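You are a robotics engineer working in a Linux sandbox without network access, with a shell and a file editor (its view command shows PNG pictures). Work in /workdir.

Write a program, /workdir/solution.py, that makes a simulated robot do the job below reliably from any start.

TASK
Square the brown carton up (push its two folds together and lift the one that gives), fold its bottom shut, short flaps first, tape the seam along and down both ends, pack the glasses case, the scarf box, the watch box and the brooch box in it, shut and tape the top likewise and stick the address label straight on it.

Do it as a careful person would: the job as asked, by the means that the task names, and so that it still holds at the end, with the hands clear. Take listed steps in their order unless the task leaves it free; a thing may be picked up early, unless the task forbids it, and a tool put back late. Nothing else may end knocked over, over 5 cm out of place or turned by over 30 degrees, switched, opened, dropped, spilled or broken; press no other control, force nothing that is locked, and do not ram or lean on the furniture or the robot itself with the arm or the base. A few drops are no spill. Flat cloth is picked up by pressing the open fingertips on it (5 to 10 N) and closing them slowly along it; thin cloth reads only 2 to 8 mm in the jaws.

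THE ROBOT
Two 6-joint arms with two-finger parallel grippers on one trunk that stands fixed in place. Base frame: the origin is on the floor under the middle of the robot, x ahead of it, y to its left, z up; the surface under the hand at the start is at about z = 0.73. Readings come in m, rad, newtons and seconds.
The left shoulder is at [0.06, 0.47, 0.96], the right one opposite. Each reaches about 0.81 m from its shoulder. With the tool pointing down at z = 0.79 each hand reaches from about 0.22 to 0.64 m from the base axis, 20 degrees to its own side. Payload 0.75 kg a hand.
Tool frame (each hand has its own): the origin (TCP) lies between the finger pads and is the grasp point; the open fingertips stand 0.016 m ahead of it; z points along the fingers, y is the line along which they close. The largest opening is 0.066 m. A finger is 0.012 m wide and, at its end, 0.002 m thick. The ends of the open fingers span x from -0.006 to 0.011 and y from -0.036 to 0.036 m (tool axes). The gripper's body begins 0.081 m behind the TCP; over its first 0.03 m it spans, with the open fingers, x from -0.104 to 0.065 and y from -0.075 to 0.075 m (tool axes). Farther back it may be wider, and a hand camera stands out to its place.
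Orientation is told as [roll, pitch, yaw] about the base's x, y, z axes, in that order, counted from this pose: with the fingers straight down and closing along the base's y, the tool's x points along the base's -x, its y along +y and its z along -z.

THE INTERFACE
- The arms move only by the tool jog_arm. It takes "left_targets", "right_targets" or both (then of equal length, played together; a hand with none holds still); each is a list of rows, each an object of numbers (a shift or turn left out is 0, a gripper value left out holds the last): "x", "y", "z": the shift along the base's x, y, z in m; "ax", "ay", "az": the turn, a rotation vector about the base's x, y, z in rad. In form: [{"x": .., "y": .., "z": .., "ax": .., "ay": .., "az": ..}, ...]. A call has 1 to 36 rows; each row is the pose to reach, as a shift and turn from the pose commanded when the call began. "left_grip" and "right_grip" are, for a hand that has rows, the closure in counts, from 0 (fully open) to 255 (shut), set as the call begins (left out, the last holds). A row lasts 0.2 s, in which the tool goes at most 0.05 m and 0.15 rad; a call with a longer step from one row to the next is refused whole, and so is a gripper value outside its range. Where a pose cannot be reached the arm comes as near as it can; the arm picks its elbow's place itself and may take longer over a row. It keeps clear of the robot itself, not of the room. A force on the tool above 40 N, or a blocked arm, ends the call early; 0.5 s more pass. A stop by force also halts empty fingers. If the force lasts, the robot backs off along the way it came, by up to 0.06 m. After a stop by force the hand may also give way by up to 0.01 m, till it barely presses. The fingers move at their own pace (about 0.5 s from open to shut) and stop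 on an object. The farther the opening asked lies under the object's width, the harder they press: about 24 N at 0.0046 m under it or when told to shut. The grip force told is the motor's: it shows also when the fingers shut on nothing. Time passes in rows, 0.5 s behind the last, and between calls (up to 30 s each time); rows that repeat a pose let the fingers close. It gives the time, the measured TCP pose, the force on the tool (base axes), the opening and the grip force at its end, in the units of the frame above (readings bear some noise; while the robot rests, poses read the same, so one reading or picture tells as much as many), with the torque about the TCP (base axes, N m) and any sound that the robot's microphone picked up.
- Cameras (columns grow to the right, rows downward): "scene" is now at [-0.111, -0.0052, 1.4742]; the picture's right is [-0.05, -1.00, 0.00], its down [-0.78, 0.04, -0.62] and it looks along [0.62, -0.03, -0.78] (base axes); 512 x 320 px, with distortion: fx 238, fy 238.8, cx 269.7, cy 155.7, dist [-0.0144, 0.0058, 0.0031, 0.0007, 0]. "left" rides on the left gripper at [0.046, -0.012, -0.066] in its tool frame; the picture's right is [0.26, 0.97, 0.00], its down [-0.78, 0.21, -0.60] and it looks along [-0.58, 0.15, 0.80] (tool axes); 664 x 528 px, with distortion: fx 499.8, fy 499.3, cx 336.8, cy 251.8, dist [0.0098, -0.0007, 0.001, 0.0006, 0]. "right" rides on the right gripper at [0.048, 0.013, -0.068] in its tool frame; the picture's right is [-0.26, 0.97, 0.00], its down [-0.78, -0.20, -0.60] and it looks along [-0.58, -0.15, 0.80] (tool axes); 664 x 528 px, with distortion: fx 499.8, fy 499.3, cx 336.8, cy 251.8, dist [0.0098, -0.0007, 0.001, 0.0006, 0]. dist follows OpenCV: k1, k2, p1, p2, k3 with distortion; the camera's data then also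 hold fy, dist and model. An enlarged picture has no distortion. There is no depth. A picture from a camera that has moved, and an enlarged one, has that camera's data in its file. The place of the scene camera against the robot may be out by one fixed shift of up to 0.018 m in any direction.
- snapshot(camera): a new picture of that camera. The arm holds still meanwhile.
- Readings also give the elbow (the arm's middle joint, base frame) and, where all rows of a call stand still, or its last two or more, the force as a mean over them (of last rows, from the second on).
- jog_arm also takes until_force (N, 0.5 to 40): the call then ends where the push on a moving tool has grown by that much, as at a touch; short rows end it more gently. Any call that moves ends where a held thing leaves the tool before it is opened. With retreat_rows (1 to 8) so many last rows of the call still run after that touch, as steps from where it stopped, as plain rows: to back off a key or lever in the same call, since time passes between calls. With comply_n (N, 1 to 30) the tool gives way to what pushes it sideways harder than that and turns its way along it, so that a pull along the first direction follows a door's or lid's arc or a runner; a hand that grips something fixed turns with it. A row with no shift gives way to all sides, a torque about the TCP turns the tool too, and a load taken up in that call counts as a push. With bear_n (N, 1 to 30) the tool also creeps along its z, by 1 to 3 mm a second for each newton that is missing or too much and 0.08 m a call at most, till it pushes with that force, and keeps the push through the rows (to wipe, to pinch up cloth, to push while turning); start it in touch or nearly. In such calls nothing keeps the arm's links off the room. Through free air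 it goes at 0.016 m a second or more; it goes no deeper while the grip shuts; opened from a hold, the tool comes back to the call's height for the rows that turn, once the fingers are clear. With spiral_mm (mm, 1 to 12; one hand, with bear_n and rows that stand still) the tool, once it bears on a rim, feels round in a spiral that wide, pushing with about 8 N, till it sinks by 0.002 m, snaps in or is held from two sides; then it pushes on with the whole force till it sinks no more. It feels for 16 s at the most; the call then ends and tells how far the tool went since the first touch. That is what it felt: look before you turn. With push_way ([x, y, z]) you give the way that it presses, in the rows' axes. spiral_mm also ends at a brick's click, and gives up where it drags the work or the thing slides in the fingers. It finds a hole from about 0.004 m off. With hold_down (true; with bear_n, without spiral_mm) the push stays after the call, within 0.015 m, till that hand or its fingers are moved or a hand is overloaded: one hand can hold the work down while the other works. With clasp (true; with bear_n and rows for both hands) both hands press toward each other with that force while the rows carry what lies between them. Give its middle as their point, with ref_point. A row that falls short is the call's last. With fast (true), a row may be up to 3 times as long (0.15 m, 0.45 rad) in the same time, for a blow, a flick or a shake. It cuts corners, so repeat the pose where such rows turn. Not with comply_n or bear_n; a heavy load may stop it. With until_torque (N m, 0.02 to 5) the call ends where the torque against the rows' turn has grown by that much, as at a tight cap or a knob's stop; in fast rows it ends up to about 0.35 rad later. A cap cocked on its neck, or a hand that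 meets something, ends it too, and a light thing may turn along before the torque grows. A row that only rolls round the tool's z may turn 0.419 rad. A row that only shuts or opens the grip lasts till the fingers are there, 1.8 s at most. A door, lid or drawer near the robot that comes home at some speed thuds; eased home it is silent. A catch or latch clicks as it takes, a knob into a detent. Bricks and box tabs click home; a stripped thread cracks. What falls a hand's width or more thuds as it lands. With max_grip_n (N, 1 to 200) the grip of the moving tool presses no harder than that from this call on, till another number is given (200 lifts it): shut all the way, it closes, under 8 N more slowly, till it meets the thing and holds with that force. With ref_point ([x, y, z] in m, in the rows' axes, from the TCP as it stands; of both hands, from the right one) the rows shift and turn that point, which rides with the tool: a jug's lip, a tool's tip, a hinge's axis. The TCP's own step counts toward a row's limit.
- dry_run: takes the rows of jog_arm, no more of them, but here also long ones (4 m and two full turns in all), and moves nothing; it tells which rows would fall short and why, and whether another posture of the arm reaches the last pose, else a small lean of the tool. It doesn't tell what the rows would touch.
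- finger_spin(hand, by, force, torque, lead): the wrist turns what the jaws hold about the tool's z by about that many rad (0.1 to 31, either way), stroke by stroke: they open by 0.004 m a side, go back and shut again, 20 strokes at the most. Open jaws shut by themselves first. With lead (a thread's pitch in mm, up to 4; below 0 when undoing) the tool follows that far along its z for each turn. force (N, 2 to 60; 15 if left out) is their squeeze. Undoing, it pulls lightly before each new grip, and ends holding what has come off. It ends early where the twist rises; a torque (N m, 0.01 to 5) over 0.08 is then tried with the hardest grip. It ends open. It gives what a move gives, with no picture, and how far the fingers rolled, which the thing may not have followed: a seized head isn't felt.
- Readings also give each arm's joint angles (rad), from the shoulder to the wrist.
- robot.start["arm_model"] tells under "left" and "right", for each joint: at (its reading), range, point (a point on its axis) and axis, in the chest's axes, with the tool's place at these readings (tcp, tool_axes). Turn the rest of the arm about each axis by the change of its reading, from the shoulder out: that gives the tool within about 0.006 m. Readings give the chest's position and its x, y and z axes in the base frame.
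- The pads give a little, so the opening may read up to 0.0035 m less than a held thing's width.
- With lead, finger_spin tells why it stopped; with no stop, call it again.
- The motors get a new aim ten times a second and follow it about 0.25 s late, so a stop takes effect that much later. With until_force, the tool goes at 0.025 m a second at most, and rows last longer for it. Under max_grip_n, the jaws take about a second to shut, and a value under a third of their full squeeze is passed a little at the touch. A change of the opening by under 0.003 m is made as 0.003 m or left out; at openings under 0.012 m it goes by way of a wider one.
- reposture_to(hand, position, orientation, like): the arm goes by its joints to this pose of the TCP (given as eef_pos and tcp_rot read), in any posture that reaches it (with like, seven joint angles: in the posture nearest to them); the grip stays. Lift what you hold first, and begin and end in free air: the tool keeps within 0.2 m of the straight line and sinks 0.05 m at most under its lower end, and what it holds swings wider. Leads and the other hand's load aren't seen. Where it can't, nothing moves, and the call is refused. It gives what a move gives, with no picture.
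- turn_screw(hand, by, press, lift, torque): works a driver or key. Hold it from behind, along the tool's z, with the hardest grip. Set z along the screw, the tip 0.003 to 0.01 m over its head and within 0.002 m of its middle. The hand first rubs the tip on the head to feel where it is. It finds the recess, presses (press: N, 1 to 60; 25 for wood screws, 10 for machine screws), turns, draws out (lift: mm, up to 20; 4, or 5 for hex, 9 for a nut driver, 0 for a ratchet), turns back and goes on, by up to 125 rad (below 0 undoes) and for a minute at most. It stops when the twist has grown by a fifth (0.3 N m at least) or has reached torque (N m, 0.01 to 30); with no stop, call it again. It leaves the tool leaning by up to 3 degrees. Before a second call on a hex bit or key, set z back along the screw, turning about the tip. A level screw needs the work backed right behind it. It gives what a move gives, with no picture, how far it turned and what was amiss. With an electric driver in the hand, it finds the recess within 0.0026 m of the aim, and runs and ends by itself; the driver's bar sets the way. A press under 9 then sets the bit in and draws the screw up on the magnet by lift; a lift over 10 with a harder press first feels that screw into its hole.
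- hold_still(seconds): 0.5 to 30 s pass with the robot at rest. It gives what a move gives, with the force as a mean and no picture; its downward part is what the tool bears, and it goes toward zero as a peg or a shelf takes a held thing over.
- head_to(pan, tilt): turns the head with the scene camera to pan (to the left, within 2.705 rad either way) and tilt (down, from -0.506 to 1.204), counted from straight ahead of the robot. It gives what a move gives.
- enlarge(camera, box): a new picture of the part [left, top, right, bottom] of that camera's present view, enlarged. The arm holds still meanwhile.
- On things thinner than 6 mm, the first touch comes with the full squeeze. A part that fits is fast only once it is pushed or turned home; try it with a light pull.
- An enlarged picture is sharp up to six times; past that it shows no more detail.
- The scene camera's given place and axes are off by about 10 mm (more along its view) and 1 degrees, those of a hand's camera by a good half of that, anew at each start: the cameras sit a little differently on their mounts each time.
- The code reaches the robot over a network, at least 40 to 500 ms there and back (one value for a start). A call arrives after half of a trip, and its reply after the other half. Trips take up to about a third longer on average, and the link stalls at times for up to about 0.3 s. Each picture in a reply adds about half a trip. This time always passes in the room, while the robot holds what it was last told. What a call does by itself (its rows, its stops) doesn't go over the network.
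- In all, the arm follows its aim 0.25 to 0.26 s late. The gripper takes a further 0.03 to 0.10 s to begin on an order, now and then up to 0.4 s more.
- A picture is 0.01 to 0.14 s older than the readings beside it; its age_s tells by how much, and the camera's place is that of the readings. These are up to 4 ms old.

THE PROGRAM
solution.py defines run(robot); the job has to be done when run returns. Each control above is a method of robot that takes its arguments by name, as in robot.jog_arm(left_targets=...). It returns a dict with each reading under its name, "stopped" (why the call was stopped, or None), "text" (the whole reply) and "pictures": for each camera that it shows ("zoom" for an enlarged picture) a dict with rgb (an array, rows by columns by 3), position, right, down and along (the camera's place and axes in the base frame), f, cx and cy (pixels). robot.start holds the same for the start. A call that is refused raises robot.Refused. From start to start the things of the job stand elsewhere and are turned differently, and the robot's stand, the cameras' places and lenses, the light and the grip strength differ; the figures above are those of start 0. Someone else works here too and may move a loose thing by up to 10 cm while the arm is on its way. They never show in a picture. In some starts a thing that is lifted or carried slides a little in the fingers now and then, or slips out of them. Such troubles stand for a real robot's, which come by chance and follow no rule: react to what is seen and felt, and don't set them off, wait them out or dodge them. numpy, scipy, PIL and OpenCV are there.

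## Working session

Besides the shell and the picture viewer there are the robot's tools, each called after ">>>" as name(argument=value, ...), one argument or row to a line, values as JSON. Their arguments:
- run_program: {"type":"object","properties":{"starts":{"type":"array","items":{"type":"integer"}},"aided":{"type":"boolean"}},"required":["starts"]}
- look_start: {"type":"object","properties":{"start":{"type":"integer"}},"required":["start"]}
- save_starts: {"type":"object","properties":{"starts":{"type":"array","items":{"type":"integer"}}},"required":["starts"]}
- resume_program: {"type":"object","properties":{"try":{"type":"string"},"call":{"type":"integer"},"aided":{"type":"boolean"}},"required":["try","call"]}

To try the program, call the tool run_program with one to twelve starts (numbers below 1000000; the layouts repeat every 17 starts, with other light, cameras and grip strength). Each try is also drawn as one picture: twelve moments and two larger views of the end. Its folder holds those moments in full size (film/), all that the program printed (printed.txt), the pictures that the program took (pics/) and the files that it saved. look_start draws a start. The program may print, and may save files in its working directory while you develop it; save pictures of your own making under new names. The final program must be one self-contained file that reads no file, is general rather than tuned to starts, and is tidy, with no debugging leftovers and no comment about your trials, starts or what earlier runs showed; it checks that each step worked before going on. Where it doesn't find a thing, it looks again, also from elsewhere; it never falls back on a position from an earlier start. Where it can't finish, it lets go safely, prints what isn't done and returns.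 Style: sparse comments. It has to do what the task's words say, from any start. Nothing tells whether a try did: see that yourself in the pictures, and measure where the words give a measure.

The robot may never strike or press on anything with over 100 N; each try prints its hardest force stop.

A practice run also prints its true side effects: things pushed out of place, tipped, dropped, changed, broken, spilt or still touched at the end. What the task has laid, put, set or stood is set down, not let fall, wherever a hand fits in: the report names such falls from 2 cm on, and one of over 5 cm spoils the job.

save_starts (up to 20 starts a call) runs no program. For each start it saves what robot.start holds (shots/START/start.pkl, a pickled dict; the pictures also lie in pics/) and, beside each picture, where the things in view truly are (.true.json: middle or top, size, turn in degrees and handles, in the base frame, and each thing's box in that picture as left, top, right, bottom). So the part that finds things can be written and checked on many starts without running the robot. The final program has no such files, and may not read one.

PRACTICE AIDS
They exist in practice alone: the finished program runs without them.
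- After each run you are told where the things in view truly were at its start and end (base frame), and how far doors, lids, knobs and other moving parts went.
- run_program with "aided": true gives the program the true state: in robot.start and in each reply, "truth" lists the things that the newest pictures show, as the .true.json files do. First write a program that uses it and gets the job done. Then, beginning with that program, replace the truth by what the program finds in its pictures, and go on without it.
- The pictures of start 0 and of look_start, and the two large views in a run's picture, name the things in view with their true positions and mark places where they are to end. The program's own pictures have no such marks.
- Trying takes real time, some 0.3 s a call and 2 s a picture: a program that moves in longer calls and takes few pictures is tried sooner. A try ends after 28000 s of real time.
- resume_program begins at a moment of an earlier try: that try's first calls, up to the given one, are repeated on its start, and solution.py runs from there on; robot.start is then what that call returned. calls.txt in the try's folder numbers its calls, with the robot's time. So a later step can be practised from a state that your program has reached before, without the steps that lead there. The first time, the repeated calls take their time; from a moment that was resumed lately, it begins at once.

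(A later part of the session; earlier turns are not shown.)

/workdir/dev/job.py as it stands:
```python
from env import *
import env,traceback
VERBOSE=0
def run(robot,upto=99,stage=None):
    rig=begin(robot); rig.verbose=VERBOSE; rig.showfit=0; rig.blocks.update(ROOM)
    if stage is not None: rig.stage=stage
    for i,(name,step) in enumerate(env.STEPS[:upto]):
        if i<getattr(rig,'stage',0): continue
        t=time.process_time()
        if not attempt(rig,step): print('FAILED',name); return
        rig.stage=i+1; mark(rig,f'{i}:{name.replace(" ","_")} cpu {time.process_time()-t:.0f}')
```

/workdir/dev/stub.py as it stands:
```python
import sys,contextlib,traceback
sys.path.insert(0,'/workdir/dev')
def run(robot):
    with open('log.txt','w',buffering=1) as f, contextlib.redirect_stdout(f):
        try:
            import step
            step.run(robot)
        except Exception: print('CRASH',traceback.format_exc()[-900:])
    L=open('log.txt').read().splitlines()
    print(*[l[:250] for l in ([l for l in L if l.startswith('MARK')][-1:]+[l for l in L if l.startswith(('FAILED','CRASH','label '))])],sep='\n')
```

```bash
cd /workdir && grep -l "level True" runs/*/log.txt | tail -20; for f in $(ls runs/1[0-4]*/log.txt); do c=$(grep -o "crease 44 [0-9.]*" $f | head -2 | tail -1); w=$(grep -m1 "^bent" $f | grep -o "wall.*T"); d=$(grep -m1 "^down" $f | grep -o "wall [0-9]*"); [ -n "$w" ] && echo "$(basename $(dirname $f)) $c | $d | $w"; done | tail -70; grep -n "def fine" -A12 dev/env.py
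```

```text
runs/113_start38/log.txt
runs/113_start41/log.txt
runs/113_start42/log.txt
runs/113_start44/log.txt
runs/113_start45/log.txt
runs/119_start22/log.txt
runs/119_start23/log.txt
runs/119_start48/log.txt
runs/119_start55/log.txt
runs/119_start59/log.txt
runs/127_start77/log.txt
runs/134_start100/log.txt
runs/134_start102/log.txt
runs/134_start103/log.txt
runs/134_start104/log.txt
runs/134_start105/log.txt
runs/134_start96/log.txt
runs/134_start97/log.txt
runs/134_start98/log.txt
runs/134_start99/log.txt
104_start0 crease 44 5.3 | wall 86 | wall 88 B 144 144 ? -2 T
104_start1 crease 44 5.2 | wall 87 | wall 88 B 148 148 ? -2 T
104_start10 crease 44 5.9 | wall 86 | wall 88 B 143 148 ? -2 T
104_start11 crease 44 5.9 | wall 86 | wall 88 B 148 148 ? -2 T
104_start3 crease 44 6.2 | wall 88 | wall 88 B 148 148 ? -0 T
104_start4 crease 44 4.7 | wall 86 | wall 88 B 145 148 ? -2 T
104_start5 crease 44 7.0 | wall 87 | wall 88 B 148 144 ? -1 T
104_start6 crease 44 5.0 | wall 85 | wall 88 B 148 146 ? -1 T
104_start7 crease 44 5.1 | wall 87 | wall 88 B 148 148 ? -2 T
104_start8 crease 44 6.0 | wall 86 | wall 87 B 139 148 -2 ? T
104_start9 crease 44 4.7 | wall 86 | wall 88 B 147 148 ? -2 T
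105_start12 crease 44 5.1 | wall 86 | wall 88 B 148 145 ? -2 T
105_start13 crease 44 5.5 | wall 84 | wall 88 B 147 148 ? -2 T
105_start14 crease 44 5.5 | wall 87 | wall 88 B 148 141 ? -1 T
105_start15 crease 44 5.5 | wall 86 | wall 88 B 148 146 ? -1 T
105_start16 crease 44 5.5 | wall 86 | wall 88 B 148 143 ? -1 T
105_start18 crease 44 4.1 | wall 86 | wall 88 B 148 145 ? -1 T
105_start19 crease 44 5.4 | wall 85 | wall 88 B 144 144 -1 -1 T
105_start20 crease 44 7.0 | wall 84 | wall 89 B 147 145 ? -2 T
105_start21 crease 44 5.0 | wall 87 | wall 88 B 148 146 ? -2 T
105_start22 crease 44 6.3 | wall 86 | wall 88 B 148 143 ? -2 T
105_start23 crease 44 4.4 | wall 87 | wall 88 B 148 148 ? -2 T
110_start24 crease 44 4.8 | wall 86 | wall 88 B 148 147 ? -1 T
110_start26 crease 44 6.0 | wall 86 | wall 88 B 147 148 ? -2 T
110_start28 crease 44 5.2 | wall 85 | wall 89 B 148 144 -2 -1 T
110_start29 crease 44 4.9 | wall 87 | wall 88 B 148 147 ? -2 T
110_start30 crease 44 4.9 | wall 85 | wall 88 B 148 146 ? -2 T
110_start31 crease 44 6.1 | wall 86 | wall 88 B 148 145 ? -2 T
110_start32 crease 44 5.6 | wall 85 | wall 89 B 148 145 ? -2 T
110_start33 crease 44 5.3 | wall 85 | wall 88 B 144 143 ? -2 T
110_start34 crease 44 4.9 | wall 85 | wall 88 B 146 142 ? -2 T
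110_start35 crease 44 5.5 | wall 87 | wall 88 B 147 146 -1 -2 T
113_start36 crease 44 3.7 | wall 84 | wall 88 B 146 146 ? -2 T
113_start37 crease 44 6.0 | wall 86 | wall 88 B 143 144 ? -2 T
113_start38 crease 44 4.5 | wall 87 | wall 89 B 148 144 ? -2 T
113_start39 crease 44 7.0 | wall 87 | wall 88 B 148 144 ? -1 T
113_start40 crease 44 5.6 | wall 86 | wall 88 B 147 147 ? -2 T
113_start41 crease 44 5.1 | wall 86 | wall 88 B 148 141 ? -1 T
113_start42 crease 44 5.5 | wall 85 | wall 89 B 148 143 ? -1 T
113_start43 crease 44 4.0 | wall 87 | wall 88 B 147 148 ? -0 T
113_start44 crease 44 5.5 | wall 86 | wall 88 B 146 141 ? -2 T
113_start45 crease 44 7.0 | wall 86 | wall 88 B 148 144 -2 -1 T
113_start46 crease 44 5.9 | wall 85 | wall 88 B 148 148 ? -2 T
113_start47 crease 44 6.6 | wall 86 | wall 88 B 148 144 ? 0 T
117_start50 crease 44 4.7 | wall 86 | wall 88 B 148 145 ? 0 T
117_start55 crease 44 5.4 | wall 87 | wall 88 B 144 148 ? -2 T
117_start59 crease 44 5.3 | wall 86 | wall 88 B 148 148 ? -2 T
119_start22 crease 44 6.9 | wall 86 | wall 88 B 148 143 ? -2 T
119_start23 crease 44 4.9 | wall 86 | wall 88 B 147 147 ? -2 T
119_start48 crease 44 4.8 | wall 87 | wall 89 B 148 142 -1 -2 T
119_start50 crease 44 5.2 | wall 86 | wall 88 B 146 147 ? -2 T
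119_start55 crease 44 4.8 | wall 87 | wall 88 B 148 146 ? -1 T
119_start59 crease 44 5.5 | wall 86 | wall 89 B 148 145 ? -2 T
125_start68 crease 44 1.5 |  | wall 92 B 90 ? 90 90 T
127_start75 crease 44 5.5 | wall 85 | wall 88 B 144 148 ? -1 T
127_start77 crease 44 4.4 | wall 85 | wall 88 B 147 148 ? -1 T
128_start77 crease 44 1.5 |  | wall 89 B 90 90 90 90 T
130_start90  | wall 85 | wall 88 B 147 146 ? -2 T
134_start100 crease 44 6.7 | wall 86 | wall 88 B 144 145 ? -1 T
134_start101 crease 44 5.1 | wall 86 | wall 88 B 145 144 ? -1 T
134_start102 crease 44 4.9 | wall 86 | wall 88 B 147 145 ? -2 T
134_start103 crease 44 4.5 | wall 85 | wall 88 B 147 143 ? -2 T
134_start104 crease 44 4.9 | wall 85 | wall 88 B 148 147 ? -1 T
134_start105 crease 44 5.4 | wall 86 | wall 88 B 148 144 ? -1 T
134_start106 crease 44 4.9 | wall 85 | wall 88 B 148 146 ? -2 T
134_start107 crease 44 4.5 | wall 86 | wall 88 B 148 146 ? -2 T
134_start96 crease 44 5.6 | wall 85 | wall 88 B 147 146 ? -1 T
134_start97 crease 44 5.4 | wall 86 | wall 88 B 148 141 ? -1 T
134_start98 crease 44 4.4 | wall 85 | wall 88 B 147 146 ? -1 T
134_start99 crease 44 4.8 | wall 87 | wall 89 B 147 142 ? -1 T
141:def fine(rig,tag=''):
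142-    rig.zoom(vec(0.42,-0.17,0.89),3); F=rig.robot.fresh; c,R=cframe(rig)
143-    print(tag,c[:2],*[f"{n[0]}{F['brown carton '+n]['now']:.1f}" if 'brown carton '+n in F else '?' for n in ('left wall','left bottom flap','right bottom flap','front bottom flap','back bottom flap')],'up',R[:2,2].round(3),
144-      *[f"{h[0]} e={((rig.pose(h)[0]-rig.aim[h][0])*1000).round()} F={vec(rig.now[h+'_force']).round()}".replace(". "," ").replace(".]","]") for h in HANDS])
145-def revive(robot,run,name,k=0):
146-    """rig from a named mark of a run, for a resume at a later call"""
147-    import vis
148-    rig=vis.saved(run,[i for i,m in enumerate(vis.marks(run)) if m[0].startswith(name)][k]); rig.robot=Spy(robot); rig.now=robot.start; rig.verbose=0; rig.showfit=0
149-    for h in HANDS: rig.adopt(h); rig.unsure.add(h)
150-    return rig
```

```bash
cd /workdir && sed -n 84,104p runs/142_start120/calls.txt | cut -c1-150; cat dev/near.py | head -30
```

```text
84 168.0 s jog_arm
85 169.0 s jog_arm
86 170.7 s jog_arm
87 175.5 s jog_arm
88 177.2 s jog_arm
89 178.6 s jog_arm
90 179.6 s jog_arm
91 179.8 s enlarge
92 184.0 s jog_arm
93 184.2 s enlarge
94 185.6 s jog_arm
95 186.5 s jog_arm
96 187.6 s jog_arm
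97 188.6 s jog_arm
98 189.7 s jog_arm
99 193.5 s jog_arm
100 196.0 s jog_arm
101 206.6 s hold_still
102 209.1 s jog_arm
103 209.2 s enlarge
104 210.4 s enlarge
import re,sys,glob
for run in sys.argv[2:]:
    t=open(glob.glob(f'/workdir/runs/{run}*/log.txt')[0]).read()
    for k,b in enumerate(t.split('MARK off')[1:][:int(sys.argv[1])]):
        b=b.split('MARK')[0]; o=[]
        for l in b.splitlines():
            m=re.search(r'(pre|wall) w([\d.]+) n \[(.*?)\] rock (\S+) (?:TRUE \[(.*?)\] err \[(.*?)\] axis \[(.*?)\] box \[(.*?)\])?',l)
            g=''.join('/'+x for x in re.findall(r'give (\S+)',l))
            if g: o.append(g)
            if 'rip' in l: o.append('RIP')
            if m: o.append(f"{m[1][0]} r{m[4]} T({','.join((m[5] or '').split())}) ax({','.join((m[7] or '').split())}) |")
            if 'cells' in l: c=' '.join(l.split('cells')[1].split())
        print(run[-3:],k,b.split()[1],*o,c)
```

```bash
cd /workdir && for f in runs/134_*/log.txt runs/119*/log.txt; do echo $(basename $(dirname $f)); grep -E "^level|^shorts|^MARK (3|10):" $f | cut -c1-190; done | head -120
```

```text
134_start100
level True [ 0.408 -0.177] l87.6 l82.0 r82.8 f-1.7 b-2.0 up [0. 0.] l e=[12  1 14] F=[2 0 8] r e=[ 5 -1  9] F=[-1 -2 11]
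shorts [32.  0. 30.  0.]: c=[ 0.406 -0.178  0.866] long=[-0.06  1.   -0.  ] up=[ 0.  0. -1.] wall 87 B 42 42 -2 -1 T 0 0 ? ?
level False [ 0.408 -0.179] l88.2 l94.7 r90.5 f-1.5 b-1.4 up [0. 0.] l e=[-4 -2  5] F=[-3  4  5] r e=[3 1 4] F=[0 0 6]
shorts [74.  0. 79.  0.]: c=[ 0.408 -0.177  0.866] long=[0.01 1.   0.  ] up=[ 0.  0. -1.] wall 88 B 96 97 -1 -1 T 0 0 ? ?
MARK 3:fold_the_bottom's_short_flaps cpu 2 call 137 t=278.2
level False [ 0.422 -0.155] l89.0 l89.8 ? f90.0 b90.1 up [-0.  0.] l e=[-7 -6  7] F=[-5  6  5] r e=[ 1 -0  4] F=[-0 -0  6]
shorts [ 75. -48.  76. -48.]: c=[ 0.421 -0.154  0.782] long=[ 0.91 -0.4   0.  ] up=[-0.  0.  1.] wall 89 B 90 ? 90 ? T 76 78 -48 -47
MARK 10:fold_the_top's_short_flaps cpu 1 call 600 t=1157.2
134_start101
level False [ 0.408 -0.174] l87.7 l86.4 r86.4 f-0.8 b-1.0 up [-0. -0.] l e=[10  1 11] F=[-2  4  6] r e=[ 4 -2  6] F=[ 0 -2 10]
shorts [74.  0. 74.  0.]: c=[ 0.403 -0.172  0.866] long=[-0.06  1.    0.  ] up=[ 0.  0. -1.] wall 88 B 90 90 -1 -1 T 0 -0 ? ?
MARK 3:fold_the_bottom's_short_flaps cpu 1 call 110 t=229.2
level False [ 0.419 -0.155] l87.9 l89.8 r89.8 f90.0 ? up [0.    0.001] l e=[-3 -6 10] F=[-3  4  6] r e=[ 1 -1  4] F=[1 0 6]
shorts [ 76. -49.  74. -48.]: c=[ 0.417 -0.152  0.782] long=[ 0.91 -0.42  0.  ] up=[-0. -0.  1.] wall 88 B 90 90 ? ? T 76 78 -48 -47
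MARK 10:fold_the_top's_short_flaps cpu 1 call 605 t=1122.8
134_start102
level False [ 0.378 -0.176] l87.7 l86.3 r86.4 f-1.5 b-1.5 up [-0. -0.] l e=[ 6 -2 10] F=[0 0 6] r e=[4 0 5] F=[ 0 -2 10]
shorts [74.  0. 75.  0.]: c=[ 0.374 -0.172  0.866] long=[-0.07  1.   -0.  ] up=[-0. -0. -1.] wall 88 B 90 90 -1 -1 T 0 -0 ? ?
MARK 3:fold_the_bottom's_short_flaps cpu 1 call 110 t=210.4
level True [ 0.413 -0.156] l88.5 l89.8 ? f90.0 b90.1 up [-0.  0.] l e=[ 1 -5 16] F=[-1  4  5] r e=[ 1 -1  4] F=[-1  0  6]
shorts [ 45. -49.  27. -46.]: c=[ 0.413 -0.155  0.782] long=[ 0.91 -0.41  0.  ] up=[-0.  0.  1.] wall 88 B 90 ? ? ? T 44 42 -47 -48
level False [ 0.413 -0.156] l88.5 l89.8 ? f90.0 b90.1 up [-0.001  0.   ] l e=[ 6 -0  6] F=[-2  5  5] r e=[-1  3  5] F=[-2  1  6]
shorts [ 76. -49.  75. -46.]: c=[ 0.409 -0.155  0.782] long=[ 0.91 -0.42  0.  ] up=[-0.  0.  1.] wall 88 B 90 ? ? ? T 75 78 -47 -48
MARK 10:fold_the_top's_short_flaps cpu 2 call 523 t=866.5
134_start103
level True [ 0.413 -0.183] l86.5 l70.7 r74.8 f-3.8 b-5.4 up [0. 0.] l e=[12  0 21] F=[ 3  1 11] r e=[ 8 -3 14] F=[-2 -5 19]
shorts [32.  0. 29.  0.]: c=[ 0.407 -0.185  0.866] long=[-0.04  1.   -0.  ] up=[-0. -0. -1.] wall 86 B 36 39 -1 -1 T 0 0 ? ?
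level False [ 0.411 -0.185] l87.7 l88.2 r88.8 f-1.5 b-1.5 up [-0. -0.] l e=[ 0 -4  8] F=[-1  2  6] r e=[3 3 5] F=[2 0 6]
shorts [71.  0. 76.  0.]: c=[ 0.411 -0.181  0.866] long=[0.03 1.   0.  ] up=[ 0. -0. -1.] wall 88 B 98 98 -1 -1 T 0 0 ? ?
MARK 3:fold_the_bottom's_short_flaps cpu 2 call 111 t=237.8
134_start104
level False [ 0.393 -0.188] l87.7 l90.8 r90.8 f-0.7 b-0.8 up [-0. -0.] l e=[ 4 -0  6] F=[-1  2  6] r e=[ 6 -3  5] F=[ 1 -2  7]
shorts [76.  0. 75.  0.]: c=[ 0.389 -0.18   0.866] long=[-0.04  1.   -0.  ] up=[ 0.  0. -1.] wall 88 B 97 98 -1 -1 T 0 0 ? ?
MARK 3:fold_the_bottom's_short_flaps cpu 3 call 115 t=250.3
level True [ 0.406 -0.16 ] l87.7 l89.8 ? f90.0 b90.1 up [0.    0.001] l e=[-4 -9 17] F=[-3  2  6] r e=[2 1 2] F=[0 0 7]
shorts [ 45. -50.  28. -44.]: c=[ 0.406 -0.16   0.782] long=[ 0.92 -0.4   0.  ] up=[-0.  0.  1.] wall 88 B 90 ? ? ? T 47 42 -49 -47
level False [ 0.406 -0.16 ] l87.7 l89.8 ? f90.0 b90.1 up [0.    0.001] l e=[ 6 -1  7] F=[-4  7  6] r e=[-0  5  5] F=[0 1 6]
shorts [ 78. -50.  72. -44.]: c=[ 0.403 -0.16   0.782] long=[ 0.92 -0.4   0.  ] up=[-0.  0.  1.] wall 88 B 90 ? ? ? T 76 78 -49 -47
MARK 10:fold_the_top's_short_flaps cpu 2 call 595 t=1173.3
134_start105
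level True [ 0.415 -0.181] l86.5 l69.6 r74.5 f-3.5 b-5.2 up [0. 0.] l e=[18  2 22] F=[ 2  2 11] r e=[ 9 -4 14] F=[-1 -6 20]
shorts [27.  0. 32.  0.]: c=[ 0.408 -0.183  0.866] long=[-0.05  1.   -0.  ] up=[ 0.  0. -1.] wall 86 B 35 38 -2 -1 T 0 -0 ? ?
level False [ 0.413 -0.184] l87.6 l83.3 r84.1 f-1.5 b-1.9 up [0. 0.] l e=[ 0 -3 12] F=[-2  1  7] r e=[2 2 8] F=[ 0 -2 10]
shorts [73.  0. 76.  0.]: c=[ 0.413 -0.177  0.866] long=[ 0.  1. -0.] up=[-0. -0. -1.] wall 88 B 98 98 -1 -1 T 0 -0 ? ?
MARK 3:fold_the_bottom's_short_flaps cpu 2 call 119 t=231.3
level False [ 0.426 -0.159] l87.7 l89.8 r89.8 f89.0 ? up [-0.008 -0.015] l e=[-8 -8  8] F=[-4  5  5] r e=[ 3 -0  6] F=[0 0 6]
shorts [ 74. -53.  75. -47.]: c=[ 0.424 -0.157  0.784] long=[ 0.9  -0.44 -0.  ] up=[-0.01 -0.01  1.  ] wall 88 B 90 90 ? ? T 76 78 -48 -48
MARK 10:fold_the_top's_short_flaps cpu 1 call 1017 t=1757.8
134_start106
level False [ 0.41  -0.185] l87.8 l91.8 r89.9 f-1.5 b-1.5 up [ 0.001 -0.002] l e=[ 5 -1  7] F=[0 1 6] r e=[ 5 -2  4] F=[ 1 -2  7]
shorts [71.  0. 79.  0.]: c=[ 0.406 -0.175  0.866] long=[-0.06  1.    0.  ] up=[-0. -0. -1.] wall 88 B 98 99 -2 -1 T 0 0 ? ?
MARK 3:fold_the_bottom's_short_flaps cpu 1 call 111 t=216.9
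level False [ 0.42 -0.16] l88.4 l89.9 ? f90.1 b90.1 up [ 0. -0.] l e=[-7 -9 10] F=[-6  8  5] r e=[-1  2  6] F=[-1 -2  6]
shorts [ 76. -51.  74. -50.]: c=[ 0.418 -0.158  0.782] long=[ 0.91 -0.41  0.  ] up=[-0.  0.  1.] wall 88 B 90 ? 90 ? T 75 78 -48 -48
MARK 10:fold_the_top's_short_flaps cpu 1 call 549 t=962.9
134_start107
level False [ 0.404 -0.183] l87.7 l84.7 r84.9 f-1.6 b-1.6 up [0.001 0.   ] l e=[ 8 -0 11] F=[1 1 7] r e=[4 0 7] F=[ 1 -1 10]
shorts [76.  0. 74.  0.]: c=[ 0.4   -0.177  0.866] long=[-0.02  1.   -0.  ] up=[-0. -0. -1.] wall 88 B 98 99 -1 -1 T 0 0 ? ?
MARK 3:fold_the_bottom's_short_flaps cpu 1 call 106 t=220.9
level False [ 0.417 -0.162] l88.3 l89.8 ? f90.0 b90.1 up [ 0. -0.] l e=[-3 -4  7] F=[-4  6  6] r e=[ 1 -1  3] F=[-2 -0  6]
shorts [ 75. -49.  75. -49.]: c=[ 0.415 -0.16   0.782] long=[ 0.9  -0.44  0.  ] up=[-0.  0.  1.] wall 88 B 90 ? 90 ? T 76 78 -48 -47
MARK 10:fold_the_top's_short_flaps cpu 1 call 710 t=1249.4
134_start96
level True [ 0.417 -0.168] l83.0 l61.9 r61.7 f-9.4 b-9.3 up [0. 0.] l e=[17  4 27] F=[-2  7 16] r e=[13 -9 18] F=[-0 -8 22]
shorts [28.  0. 31.  0.]: c=[ 0.408 -0.168  0.866] long=[-0.05  1.    0.  ] up=[ 0.  0. -1.] wall 85 B 31 31 -2 -1 T 0 -0 ? ?
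level False [ 0.413 -0.167] l87.8 l85.7 r91.7 f-1.4 b-1.4 up [-0. -0.] l e=[ 2 -4 10] F=[ 2 -3  5] r e=[1 3 3] F=[-0 -0  6]
shorts [76.  0. 78.  0.]: c=[ 0.413 -0.161  0.866] long=[0.01 1.   0.  ] up=[-0.  0. -1.] wall 88 B 98 98 -1 -1 T 0 -0 ? ?
MARK 3:fold_the_bottom's_short_flaps cpu 2 call 122 t=255.7
level False [ 0.42  -0.154] l89.4 l89.8 ? f90.0 b90.1 up [-0.001 -0.   ] l e=[-7 -9 11] F=[-3  4  6] r e=[0 0 4] F=[-2 -1  5]
shorts [ 75. -48.  75. -50.]: c=[ 0.419 -0.154  0.782] long=[ 0.92 -0.39  0.  ] up=[-0.  0.  1.] wall 89 B 90 ? 90 ? T 76 78 -49 -48
MARK 10:fold_the_top's_short_flaps cpu 1 call 515 t=1007.6
134_start97
level True [ 0.401 -0.179] l87.3 l78.0 r80.1 f-2.3 b-3.3 up [ 0. -0.] l e=[15  2 15] F=[-1  3 10] r e=[ 4 -2 11] F=[-2 -4 13]
shorts [30.  0. 30.  0.]: c=[ 0.398 -0.181  0.866] long=[-0.05  1.   -0.  ] up=[ 0.  0. -1.] wall 86 B 39 40 -2 -1 T 0 0 ? ?
level False [ 0.401 -0.184] l87.7 l85.9 r86.3 f-1.5 b-1.4 up [ 0.001 -0.001] l e=[-0 -3 10] F=[-0 -0  6] r e=[2 2 7] F=[ 1 -0  8]
shorts [75.  0. 75.  0.]: c=[ 0.401 -0.174  0.866] long=[-0.  1. -0.] up=[-0. -0. -1.] wall 88 B 97 98 -1 -1 T -0 0 ? ?
MARK 3:fold_the_bottom's_short_flaps cpu 2 call 129 t=244.0
level False [ 0.415 -0.159] l87.9 l89.8 ? f90.0 b90.1 up [0. 0.] l e=[-1 -4 11] F=[-3  4  6] r e=[4 0 5] F=[-1 -1  6]
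shorts [ 76. -43.  76. -45.]: c=[0. 0. 0.] long=[1. 0. 0.] up=[0. 0. 1.] wall ? B ? ? ? ? T ? ? -48 ?
MARK 10:fold_the_top's_short_flaps cpu 5 call 570 t=981.0
134_start98
level True [ 0.406 -0.182] l87.0 l75.4 r78.2 f-3.3 b-4.5 up [-0.003  0.   ] l e=[13  2 19] F=[ 0  6 12] r e=[ 9 -5 12] F=[-2 -7 17]
shorts [27.  0. 33.  0.]: c=[ 0.4   -0.184  0.866] long=[-0.11  0.99 -0.  ] up=[-0. -0. -1.] wall 86 B 37 39 -2 -1 T 1 0 ? ?
level False [ 0.403 -0.187] l88.4 l93.1 r91.1 f-1.5 b-1.4 up [-0.001  0.001] l e=[ 1 -4  7] F=[-3  3  4] r e=[2 1 3] F=[-0 -1  6]
shorts [75.  0. 74.  0.]: c=[ 0.401 -0.18   0.866] long=[-0.05  1.    0.  ] up=[-0.  0. -1.] wall 88 B 97 98 -1 -1 T 1 ? 1 ?
MARK 3:fold_the_bottom's_short_flaps cpu 2 call 134 t=238.5
level False [ 0.417 -0.16 ] l87.7 l89.8 ? f90.1 b90.1 up [0.001 0.001] l e=[-10  -9  10] F=[-4  6  7] r e=[ 1 -2  5] F=[ 0 -0  6]
shorts [ 74. -49.  76. -46.]: c=[ 0.416 -0.16   0.782] long=[ 0.9  -0.43  0.  ] up=[-0.  0.  1.] wall 88 B 90 ? ? ? T 76 78 -49 -47
MARK 10:fold_the_top's_short_flaps cpu 1 call 549 t=902.5
134_start99
level True [ 0.407 -0.177] l87.7 l82.5 r89.9 f-0.5 b-1.4 up [-0. -0.] l e=[ 7  1 13] F=[0 1 7] r e=[ 5 -4  3] F=[ 2 -2  7]
shorts [28.  0. 33.  0.]: c=[ 0.405 -0.178  0.866] long=[-0.04  1.   -0.  ] up=[ 0.  0. -1.] wall 88 B 41 45 -0 -1 T 0 -0 ? ?
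level False [ 0.409 -0.179] l88.6 l91.2 r89.0 f-0.5 b-1.4 up [0. 0.] l e=[ 1 -2  7] F=[-1  2  6] r e=[2 3 3] F=[1 0 5]
shorts [74.  0. 74.  0.]: c=[ 0.409 -0.172  0.866] long=[ 0.02  1.   -0.  ] up=[ 0. -0. -1.] wall 88 B 97 98 -0 -1 T 0 -0 ? ?
MARK 3:fold_the_bottom's_short_flaps cpu 2 call 135 t=246.8
level True [ 0.42  -0.157] l88.0 l89.8 ? f90.0 b90.1 up [0.    0.001] l e=[-4 -7 14] F=[-3  3  6] r e=[2 1 5] F=[0 0 6]
shorts [ 44. -50.  32. -47.]: c=[ 0.42  -0.157  0.782] long=[ 0.91 -0.42  0.  ] up=[-0.  0.  1.] wall 88 B 90 ? 90 ? T 43 44 -48 -48
level False [ 0.42  -0.158] l88.0 l89.8 ? f90.0 b90.1 up [0.    0.001] l e=[ 4 -1  6] F=[-4  7  4] r e=[-1  4  4] F=[-2  1  5]
shorts [ 77. -50.  76. -47.]: c=[ 0.419 -0.157  0.782] long=[ 0.9  -0.43  0.  ] up=[-0.  0.  1.] wall 88 B 90 ? 90 ? T 76 78 -48 -48
MARK 10:fold_the_top's_short_flaps cpu 2 call 656 t=1086.0
119_start22
level True [ 0.404 -0.182] l87.5 l79.2 r82.1 f-1.8 b-3.0 up [0. 0.] l e=[13  4 15] F=[1 2 9] r e=[ 5 -1  9] F=[-2 -4 15]
shorts [28.  0. 33.  0.]: c=[ 0.401 -0.184  0.866] long=[-0.03  1.    0.  ] up=[ 0.  0. -1.] wall 86 B 41 42 -2 -1 T 0 0 ? ?
level False [ 0.405 -0.183] l87.7 l86.2 r86.4 f-1.5 b-1.5 up [-0.001 -0.   ] l e=[ 1 -2 11] F=[-2  1  6] r e=[2 4 6] F=[-0  0 10]
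shorts [75.  0. 75.  0.]: c=[ 0.404 -0.178  0.866] long=[ 0.03  1.   -0.  ] up=[-0.  0. -1.] wall 88 B 98 98 -1 -1 T 0 0 ? ?
MARK 3:fold_the_bottom's_short_flaps cpu 2 call 120 t=244.5
level False [ 0.419 -0.164] l91.8 l89.8 ? f90.0 b90.1 up [-0.002 -0.   ] l e=[-7 -7  9] F=[-5  4  7] r e=[ 2 -0  7] F=[ 0 -0  6]
shorts [ 77. -47.  74. -53.]: c=[ 0.418 -0.162  0.782] long=[ 0.91 -0.41 -0.  ] up=[ 0. -0.  1.] wall 92 B 90 90 ? ? T 76 78 -48 -47
MARK 10:fold_the_top's_short_flaps cpu 1 call 593 t=1125.4
119_start23
level True [ 0.411 -0.181] l86.3 l71.1 r73.1 f-4.8 b-5.6 up [-0.001 -0.   ] l e=[17  5 21] F=[ 3  4 14] r e=[12 -8 15] F=[-1 -8 20]
shorts [28.  0. 30.  0.]: c=[ 0.403 -0.184  0.866] long=[-0.02  1.    0.  ] up=[-0. -0. -1.] wall 86 B 35 36 -2 -1 T 0 -0 ? ?
level False [ 0.408 -0.186] l87.8 l92.9 r90.8 f-1.5 b-1.5 up [-0. -0.] l e=[-0 -4  7] F=[-1 -0  6] r e=[1 2 4] F=[1 0 6]
shorts [75.  0. 76.  0.]: c=[ 0.409 -0.175  0.866] long=[0.04 1.   0.  ] up=[ 0. -0. -1.] wall 88 B 98 99 -2 -1 T 0 -0 ? ?
MARK 3:fold_the_bottom's_short_flaps cpu 2 call 147 t=270.6
level False [ 0.41  -0.163] l89.7 l89.9 ? f90.1 b90.1 up [-0.001 -0.   ] l e=[-11  -7  11] F=[-4  5  7] r e=[ 0 -1  5] F=[-0 -1  5]
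shorts [ 78. -48.  74. -47.]: c=[ 0.407 -0.159  0.782] long=[ 0.91 -0.41  0.  ] up=[-0.  0.  1.] wall 90 B 90 ? 90 ? T 76 78 -49 -48
MARK 10:fold_the_top's_short_flaps cpu 1 call 716 t=1219.3
119_start48
```

```bash
cd /workdir && cp dev/stub.py solution.py && cat > dev/step.py <<'E'
import job,env
from env import *
def run(robot):
    job.run(robot,upto=4)
E
```

```text
(no output)
```

>>> run_program(
  starts=[120,20,45,22],
  aided=true,
)

```text
start 120: the program ran to its end; ended at 202 s after 113 calls; force stops 0; side effects: none; picture: runs/144_start120/film.png
truly, at the start (base frame, m): brown carton middle [0.437, -0.145, 0.732], turned -90.0 degrees; glasses case middle [0.403, 0.105, 0.748], turned -89.0 degrees; brown carton inside top [0.392, -0.145, 0.818], turned -90.0 degrees; scarf box middle [0.487, 0.105, 0.745], turned -92.0 degrees; watch box middle [0.303, 0.233, 0.75], turned -132.0 degrees; brooch box middle [0.282, 0.145, 0.744], turned -100.0 degrees; address label middle [0.6, 0.115, 0.805], turned -90.0 degrees; brown carton left bottom flap middle [0.347, -0.11, 0.739], turned to 0.0 degrees (shut 90.0, open 0.0); brown carton front bottom flap middle [0.343, -0.145, 0.732], turned to 0.0 degrees (shut 90.0, open 0.0); brown carton left wall middle [0.437, -0.11, 0.739], turned to 2.0 degrees (shut 90.0, open 0.0); brown carton back bottom flap middle [0.343, -0.315, 0.742], turned to 0.0 degrees (shut 90.0, open 0.0); phone bridge middle [0.517, 0.295, 0.747], turned -90.0 degrees; brown carton left top flap middle [0.527, -0.11, 0.739], turned to 0.0 degrees (shut 90.0, open 0.0); brown carton front top flap middle [0.531, -0.145, 0.732], turned to 0.0 degrees (shut 90.0, open 0.0); brown carton back wall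 middle [0.437, -0.315, 0.742], turned to 178.0 degrees (shut 90.0, open 0.0); label feeder middle [0.626, 0.115, 0.767], turned -90.0 degrees
truly, at the end (base frame, m): brown carton middle [0.324, -0.174, 0.866], turned -91.0 degrees; glasses case middle [0.403, 0.105, 0.748], turned -89.0 degrees; brown carton inside top [0.411, -0.175, 0.911], turned -91.0 degrees; scarf box middle [0.487, 0.105, 0.745], turned -92.0 degrees; watch box middle [0.303, 0.233, 0.75], turned -132.0 degrees; brooch box middle [0.282, 0.145, 0.744], turned -100.0 degrees; address label middle [0.6, 0.115, 0.805], turned -90.0 degrees; brown carton left wall middle [0.413, -0.057, 0.866], turned to 87.7 degrees (shut 90.0, open 0.0); brown carton left bottom flap middle [0.411, -0.099, 0.907], turned to 97.8 degrees (shut 90.0, open 0.0); brown carton right wall middle [0.408, -0.3, 0.866], turned to 87.7 degrees (shut 90.0, open 0.0); brown carton right bottom flap middle [0.411, -0.258, 0.907], turned to 98.5 degrees (shut 90.0, open 0.0); brown carton front bottom flap middle [0.323, -0.174, 0.96], turned to -1.4 degrees (shut 90.0, open 0.0); brown carton back bottom flap middle [0.498, -0.184, 0.96], turned to -1.4 degrees (shut 90.0, open 0.0); brown carton left top flap middle [0.413, -0.057, 0.777], turned to -0.0 degrees (shut 90.0, open 0.0); brown carton right top flap middle [0.408, -0.3, 0.777], turned to 0.4 degrees (shut 90.0, open 0.0); brown carton back wall middle [0.497, -0.184, 0.866], turned to 92.3 degrees (shut 90.0, open 0.0)
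truly, parts that move: brown carton left bottom flap turns from 90 (shut) to 0 (open) degrees: 0 at the start, 0 to 148 on the way, 97.8 at the end; brown carton front bottom flap turns from 90 (shut) to 0 (open) degrees: 0 at the start, -3.3 to 0 on the way, -1.4 at the end; brown carton left wall turns from 90 (shut) to 0 (open) degrees: 2 at the start, 2 to 135 on the way, 87.7 at the end; brown carton back bottom flap turns from 90 (shut) to 0 (open) degrees: 0 at the start, -4.7 to 0.2 on the way, -1.4 at the end; brown carton left top flap turns from 90 (shut) to 0 (open) degrees: 0 at the start, 0 to 0 on the way, -0 at the end; brown carton front top flap turns from 90 (shut) to 0 (open) degrees: 0 at the start, 0 to 0.7 on the way, 0.2 at the end; brown carton back wall turns from 90 (shut) to 0 (open) degrees: 178 at the start, 45 to 178 on the way, 92.3 at the end; brown carton right bottom flap turns from 90 (shut) to 0 (open) degrees: -0 at the start, -0 to 147.9 on the way, 98.5 at the end
MARK 3:fold_the_bottom's_short_flaps cpu 2 call 113 t=202.3

start 20: the program ran to its end; ended at 265 s after 134 calls; force stops 0; side effects: none; picture: runs/144_start20/film.png
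truly, at the start (base frame, m): brown carton middle [0.487, -0.145, 0.732], turned -90.0 degrees; glasses case middle [0.453, 0.105, 0.748], turned -89.0 degrees; brown carton inside top [0.442, -0.145, 0.818], turned -90.0 degrees; scarf box middle [0.537, 0.105, 0.745], turned -92.0 degrees; watch box middle [0.367, 0.055, 0.75], turned -88.0 degrees; brooch box middle [0.39, 0.233, 0.744], turned 113.0 degrees; address label middle [0.65, 0.115, 0.805], turned -90.0 degrees; brown carton front bottom flap middle [0.393, -0.145, 0.732], turned to 0.0 degrees (shut 90.0, open 0.0); brown carton left bottom flap middle [0.397, -0.11, 0.739], turned to 0.0 degrees (shut 90.0, open 0.0); brown carton back bottom flap middle [0.393, -0.315, 0.742], turned to 0.0 degrees (shut 90.0, open 0.0); brown carton left wall middle [0.487, -0.11, 0.739], turned to 2.0 degrees (shut 90.0, open 0.0); brown carton back wall middle [0.487, -0.315, 0.742], turned to 178.0 degrees (shut 90.0, open 0.0); brown carton left top flap middle [0.577, -0.11, 0.739], turned to 0.0 degrees (shut 90.0, open 0.0); brown carton front top flap middle [0.581, -0.145, 0.732], turned to 0.0 degrees (shut 90.0, open 0.0); brown carton back top flap middle [0.581, -0.315, 0.742], turned to 0.0 degrees (shut 90.0, open 0.0); phone bridge middle [0.567, 0.295, 0.747], turned -90.0 degrees
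truly, at the end (base frame, m): brown carton middle [0.329, -0.172, 0.866], turned -91.0 degrees; glasses case middle [0.453, 0.105, 0.748], turned -89.0 degrees; brown carton inside top [0.416, -0.174, 0.911], turned -91.0 degrees; scarf box middle [0.537, 0.105, 0.745], turned -92.0 degrees; watch box middle [0.367, 0.055, 0.75], turned -88.0 degrees; brooch box middle [0.39, 0.233, 0.744], turned 113.0 degrees; address label middle [0.65, 0.115, 0.805], turned -90.0 degrees; brown carton left bottom flap middle [0.416, -0.098, 0.907], turned to 98.1 degrees (shut 90.0, open 0.0); brown carton left wall middle [0.418, -0.056, 0.866], turned to 87.7 degrees (shut 90.0, open 0.0); brown carton right wall middle [0.413, -0.299, 0.866], turned to 87.7 degrees (shut 90.0, open 0.0); brown carton right bottom flap middle [0.415, -0.257, 0.907], turned to 98.9 degrees (shut 90.0, open 0.0); brown carton front bottom flap middle [0.328, -0.172, 0.96], turned to -1.4 degrees (shut 90.0, open 0.0); brown carton back bottom flap middle [0.503, -0.183, 0.96], turned to -1.4 degrees (shut 90.0, open 0.0); brown carton left top flap middle [0.418, -0.056, 0.777], turned to 0.0 degrees (shut 90.0, open 0.0); brown carton right top flap middle [0.413, -0.299, 0.777], turned to 0.0 degrees (shut 90.0, open 0.0); brown carton back wall middle [0.502, -0.183, 0.866], turned to 92.3 degrees (shut 90.0, open 0.0)
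truly, parts that move: brown carton front bottom flap turns from 90 (shut) to 0 (open) degrees: 0 at the start, -2.1 to 0.3 on the way, -1.4 at the end; brown carton left bottom flap turns from 90 (shut) to 0 (open) degrees: 0 at the start, 0 to 148 on the way, 98.1 at the end; brown carton back bottom flap turns from 90 (shut) to 0 (open) degrees: 0 at the start, -3 to 0.2 on the way, -1.4 at the end; brown carton left wall turns from 90 (shut) to 0 (open) degrees: 2 at the start, 2 to 135 on the way, 87.7 at the end; brown carton back wall turns from 90 (shut) to 0 (open) degrees: 178 at the start, 45 to 178 on the way, 92.3 at the end; brown carton left top flap turns from 90 (shut) to 0 (open) degrees: 0 at the start, 0 to 0 on the way, 0 at the end; brown carton front top flap turns from 90 (shut) to 0 (open) degrees: 0 at the start, 0 to 0.3 on the way, 0.1 at the end; brown carton back top flap turns from 90 (shut) to 0 (open) degrees: 0 at the start, 0 to 1.8 on the way, 1.7 at the end
MARK 3:fold_the_bottom's_short_flaps cpu 2 call 134 t=264.8

start 45: the program ran to its end; ended at 361 s after 181 calls; force stops 0; side effects: none; picture: runs/144_start45/film.png
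truly, at the start (base frame, m): brown carton middle [0.487, -0.145, 0.732], turned -90.0 degrees; glasses case middle [0.448, 0.16, 0.748], turned 99.0 degrees; brown carton inside top [0.442, -0.145, 0.818], turned -90.0 degrees; scarf box middle [0.549, 0.12, 0.745], turned -71.0 degrees; watch box middle [0.34, 0.099, 0.75], turned -162.0 degrees; brooch box middle [0.35, 0.181, 0.744], turned 118.0 degrees; address label middle [0.65, 0.115, 0.805], turned -90.0 degrees; brown carton left bottom flap middle [0.397, -0.11, 0.739], turned to 0.0 degrees (shut 90.0, open 0.0); brown carton front bottom flap middle [0.393, -0.145, 0.732], turned to 0.0 degrees (shut 90.0, open 0.0); brown carton left wall middle [0.487, -0.11, 0.739], turned to 2.0 degrees (shut 90.0, open 0.0); brown carton back bottom flap middle [0.393, -0.315, 0.742], turned to 0.0 degrees (shut 90.0, open 0.0); brown carton back wall middle [0.487, -0.315, 0.742], turned to 178.0 degrees (shut 90.0, open 0.0); brown carton left top flap middle [0.577, -0.11, 0.739], turned to 0.0 degrees (shut 90.0, open 0.0); brown carton front top flap middle [0.581, -0.145, 0.732], turned to 0.0 degrees (shut 90.0, open 0.0); phone bridge middle [0.567, 0.295, 0.747], turned -90.0 degrees; brown carton back top flap middle [0.581, -0.315, 0.742], turned to 0.0 degrees (shut 90.0, open 0.0)
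truly, at the end (base frame, m): brown carton middle [0.311, -0.26, 0.866], turned -39.0 degrees; glasses case middle [0.448, 0.16, 0.748], turned 99.0 degrees; brown carton inside top [0.366, -0.193, 0.911], turned -39.0 degrees; scarf box middle [0.549, 0.12, 0.745], turned -71.0 degrees; watch box middle [0.34, 0.099, 0.75], turned -162.0 degrees; brooch box middle [0.35, 0.181, 0.744], turned 118.0 degrees; address label middle [0.65, 0.115, 0.805], turned -90.0 degrees; battery pack middle [0.392, 0.49, 0.753], turned -86.0 degrees; purple turntable middle [0.382, 0.655, 0.739], turned -90.0 degrees; red tape gun middle [0.501, -0.566, 0.759], turned 10.0 degrees; side rail middle [0.567, 0.512, 0.747], turned -90.0 degrees; side rail middle [0.567, 0.462, 0.747], turned -90.0 degrees; brown carton front bottom flap middle [0.311, -0.261, 0.96], turned to -1.3 degrees (shut 90.0, open 0.0); light bar middle [0.567, 0.411, 0.752], turned 0.0 degrees; brown carton right bottom flap middle [0.481, -0.297, 0.956], turned to 1.3 degrees (shut 90.0, open 0.0); bar rest middle [0.567, 0.4, 0.736], turned -90.0 degrees
truly, parts that move: brown carton left bottom flap turns from 90 (shut) to 0 (open) degrees: 0 at the start, 0 to 1.5 on the way, 1.5 at the end; brown carton front bottom flap turns from 90 (shut) to 0 (open) degrees: 0 at the start, -1.3 to 0.1 on the way, -1.3 at the end; brown carton left wall turns from 90 (shut) to 0 (open) degrees: 2 at the start, 2 to 135 on the way, 66.4 at the end; brown carton back bottom flap turns from 90 (shut) to 0 (open) degrees: 0 at the start, -0.8 to 0.2 on the way, -0.8 at the end; brown carton back wall turns from 90 (shut) to 0 (open) degrees: 178 at the start, 45 to 178 on the way, 113.6 at the end; brown carton left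 top flap turns from 90 (shut) to 0 (open) degrees: 0 at the start, 0 to 0.1 on the way, 0 at the end; brown carton front top flap turns from 90 (shut) to 0 (open) degrees: 0 at the start, 0 to 0.4 on the way, 0.2 at the end; brown carton back top flap turns from 90 (shut) to 0 (open) degrees: 0 at the start, 0 to 3 on the way, 3 at the end
MARK 2:stand_it_on_its_top cpu 1 call 126 t=251.9
FAILED fold the bottom's short flaps

start 22: the program ran to its end; ended at 275 s after 138 calls; force stops 0; side effects: none; picture: runs/144_start22/film.png
truly, at the start (base frame, m): brown carton middle [0.487, -0.145, 0.732], turned -90.0 degrees; glasses case middle [0.453, 0.105, 0.748], turned -89.0 degrees; brown carton inside top [0.442, -0.145, 0.818], turned -90.0 degrees; scarf box middle [0.537, 0.105, 0.745], turned -92.0 degrees; watch box middle [0.367, 0.055, 0.75], turned -88.0 degrees; brooch box middle [0.369, 0.221, 0.744], turned -39.0 degrees; address label middle [0.65, 0.115, 0.805], turned -90.0 degrees; brown carton left bottom flap middle [0.397, -0.11, 0.739], turned to 0.0 degrees (shut 90.0, open 0.0); brown carton front bottom flap middle [0.393, -0.145, 0.732], turned to 0.0 degrees (shut 90.0, open 0.0); brown carton back bottom flap middle [0.393, -0.315, 0.742], turned to 0.0 degrees (shut 90.0, open 0.0); brown carton left wall middle [0.487, -0.11, 0.739], turned to 2.0 degrees (shut 90.0, open 0.0); phone bridge middle [0.567, 0.295, 0.747], turned -90.0 degrees; brown carton back wall middle [0.487, -0.315, 0.742], turned to 178.0 degrees (shut 90.0, open 0.0); brown carton left top flap middle [0.577, -0.11, 0.739], turned to 0.0 degrees (shut 90.0, open 0.0); label feeder middle [0.676, 0.115, 0.767], turned -90.0 degrees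; brown carton front top flap middle [0.581, -0.145, 0.732], turned to 0.0 degrees (shut 90.0, open 0.0)
truly, at the end (base frame, m): brown carton middle [0.314, -0.176, 0.866], turned -88.0 degrees; glasses case middle [0.453, 0.105, 0.748], turned -89.0 degrees; brown carton inside top [0.401, -0.173, 0.911], turned -88.0 degrees; scarf box middle [0.537, 0.105, 0.745], turned -92.0 degrees; watch box middle [0.367, 0.058, 0.75], turned -90.0 degrees; brooch box middle [0.369, 0.221, 0.744], turned -39.0 degrees; address label middle [0.65, 0.115, 0.805], turned -90.0 degrees; brown carton left bottom flap middle [0.397, -0.097, 0.907], turned to 98.3 degrees (shut 90.0, open 0.0); brown carton left wall middle [0.398, -0.055, 0.866], turned to 87.7 degrees (shut 90.0, open 0.0); brown carton right wall middle [0.404, -0.298, 0.866], turned to 87.7 degrees (shut 90.0, open 0.0); brown carton right bottom flap middle [0.405, -0.256, 0.906], turned to 99.1 degrees (shut 90.0, open 0.0); brown carton back bottom flap middle [0.488, -0.177, 0.96], turned to -0.0 degrees (shut 90.0, open 0.0); brown carton front bottom flap middle [0.314, -0.176, 0.96], turned to -0.0 degrees (shut 90.0, open 0.0); brown carton left top flap middle [0.398, -0.055, 0.777], turned to 0.0 degrees (shut 90.0, open 0.0); brown carton right top flap middle [0.404, -0.298, 0.777], turned to 0.3 degrees (shut 90.0, open 0.0); brown carton back wall middle [0.488, -0.177, 0.866], turned to 92.3 degrees (shut 90.0, open 0.0)
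truly, parts that move: brown carton left bottom flap turns from 90 (shut) to 0 (open) degrees: 0 at the start, 0 to 148.2 on the way, 98.3 at the end; brown carton front bottom flap turns from 90 (shut) to 0 (open) degrees: 0 at the start, 0 to 0.1 on the way, -0 at the end; brown carton back bottom flap turns from 90 (shut) to 0 (open) degrees: 0 at the start, 0 to 0.2 on the way, -0 at the end; brown carton left wall turns from 90 (shut) to 0 (open) degrees: 2 at the start, 2 to 135 on the way, 87.7 at the end; brown carton back wall turns from 90 (shut) to 0 (open) degrees: 178 at the start, 45 to 178 on the way, 92.3 at the end; brown carton left top flap turns from 90 (shut) to 0 (open) degrees: 0 at the start, 0 to 0.1 on the way, 0 at the end; brown carton front top flap turns from 90 (shut) to 0 (open) degrees: 0 at the start, 0 to 0.6 on the way, 0.3 at the end; brown carton right bottom flap turns from 90 (shut) to 0 (open) degrees: -0 at the start, -0 to 148.2 on the way, 99.1 at the end
MARK 3:fold_the_bottom's_short_flaps cpu 1 call 138 t=275.2
```

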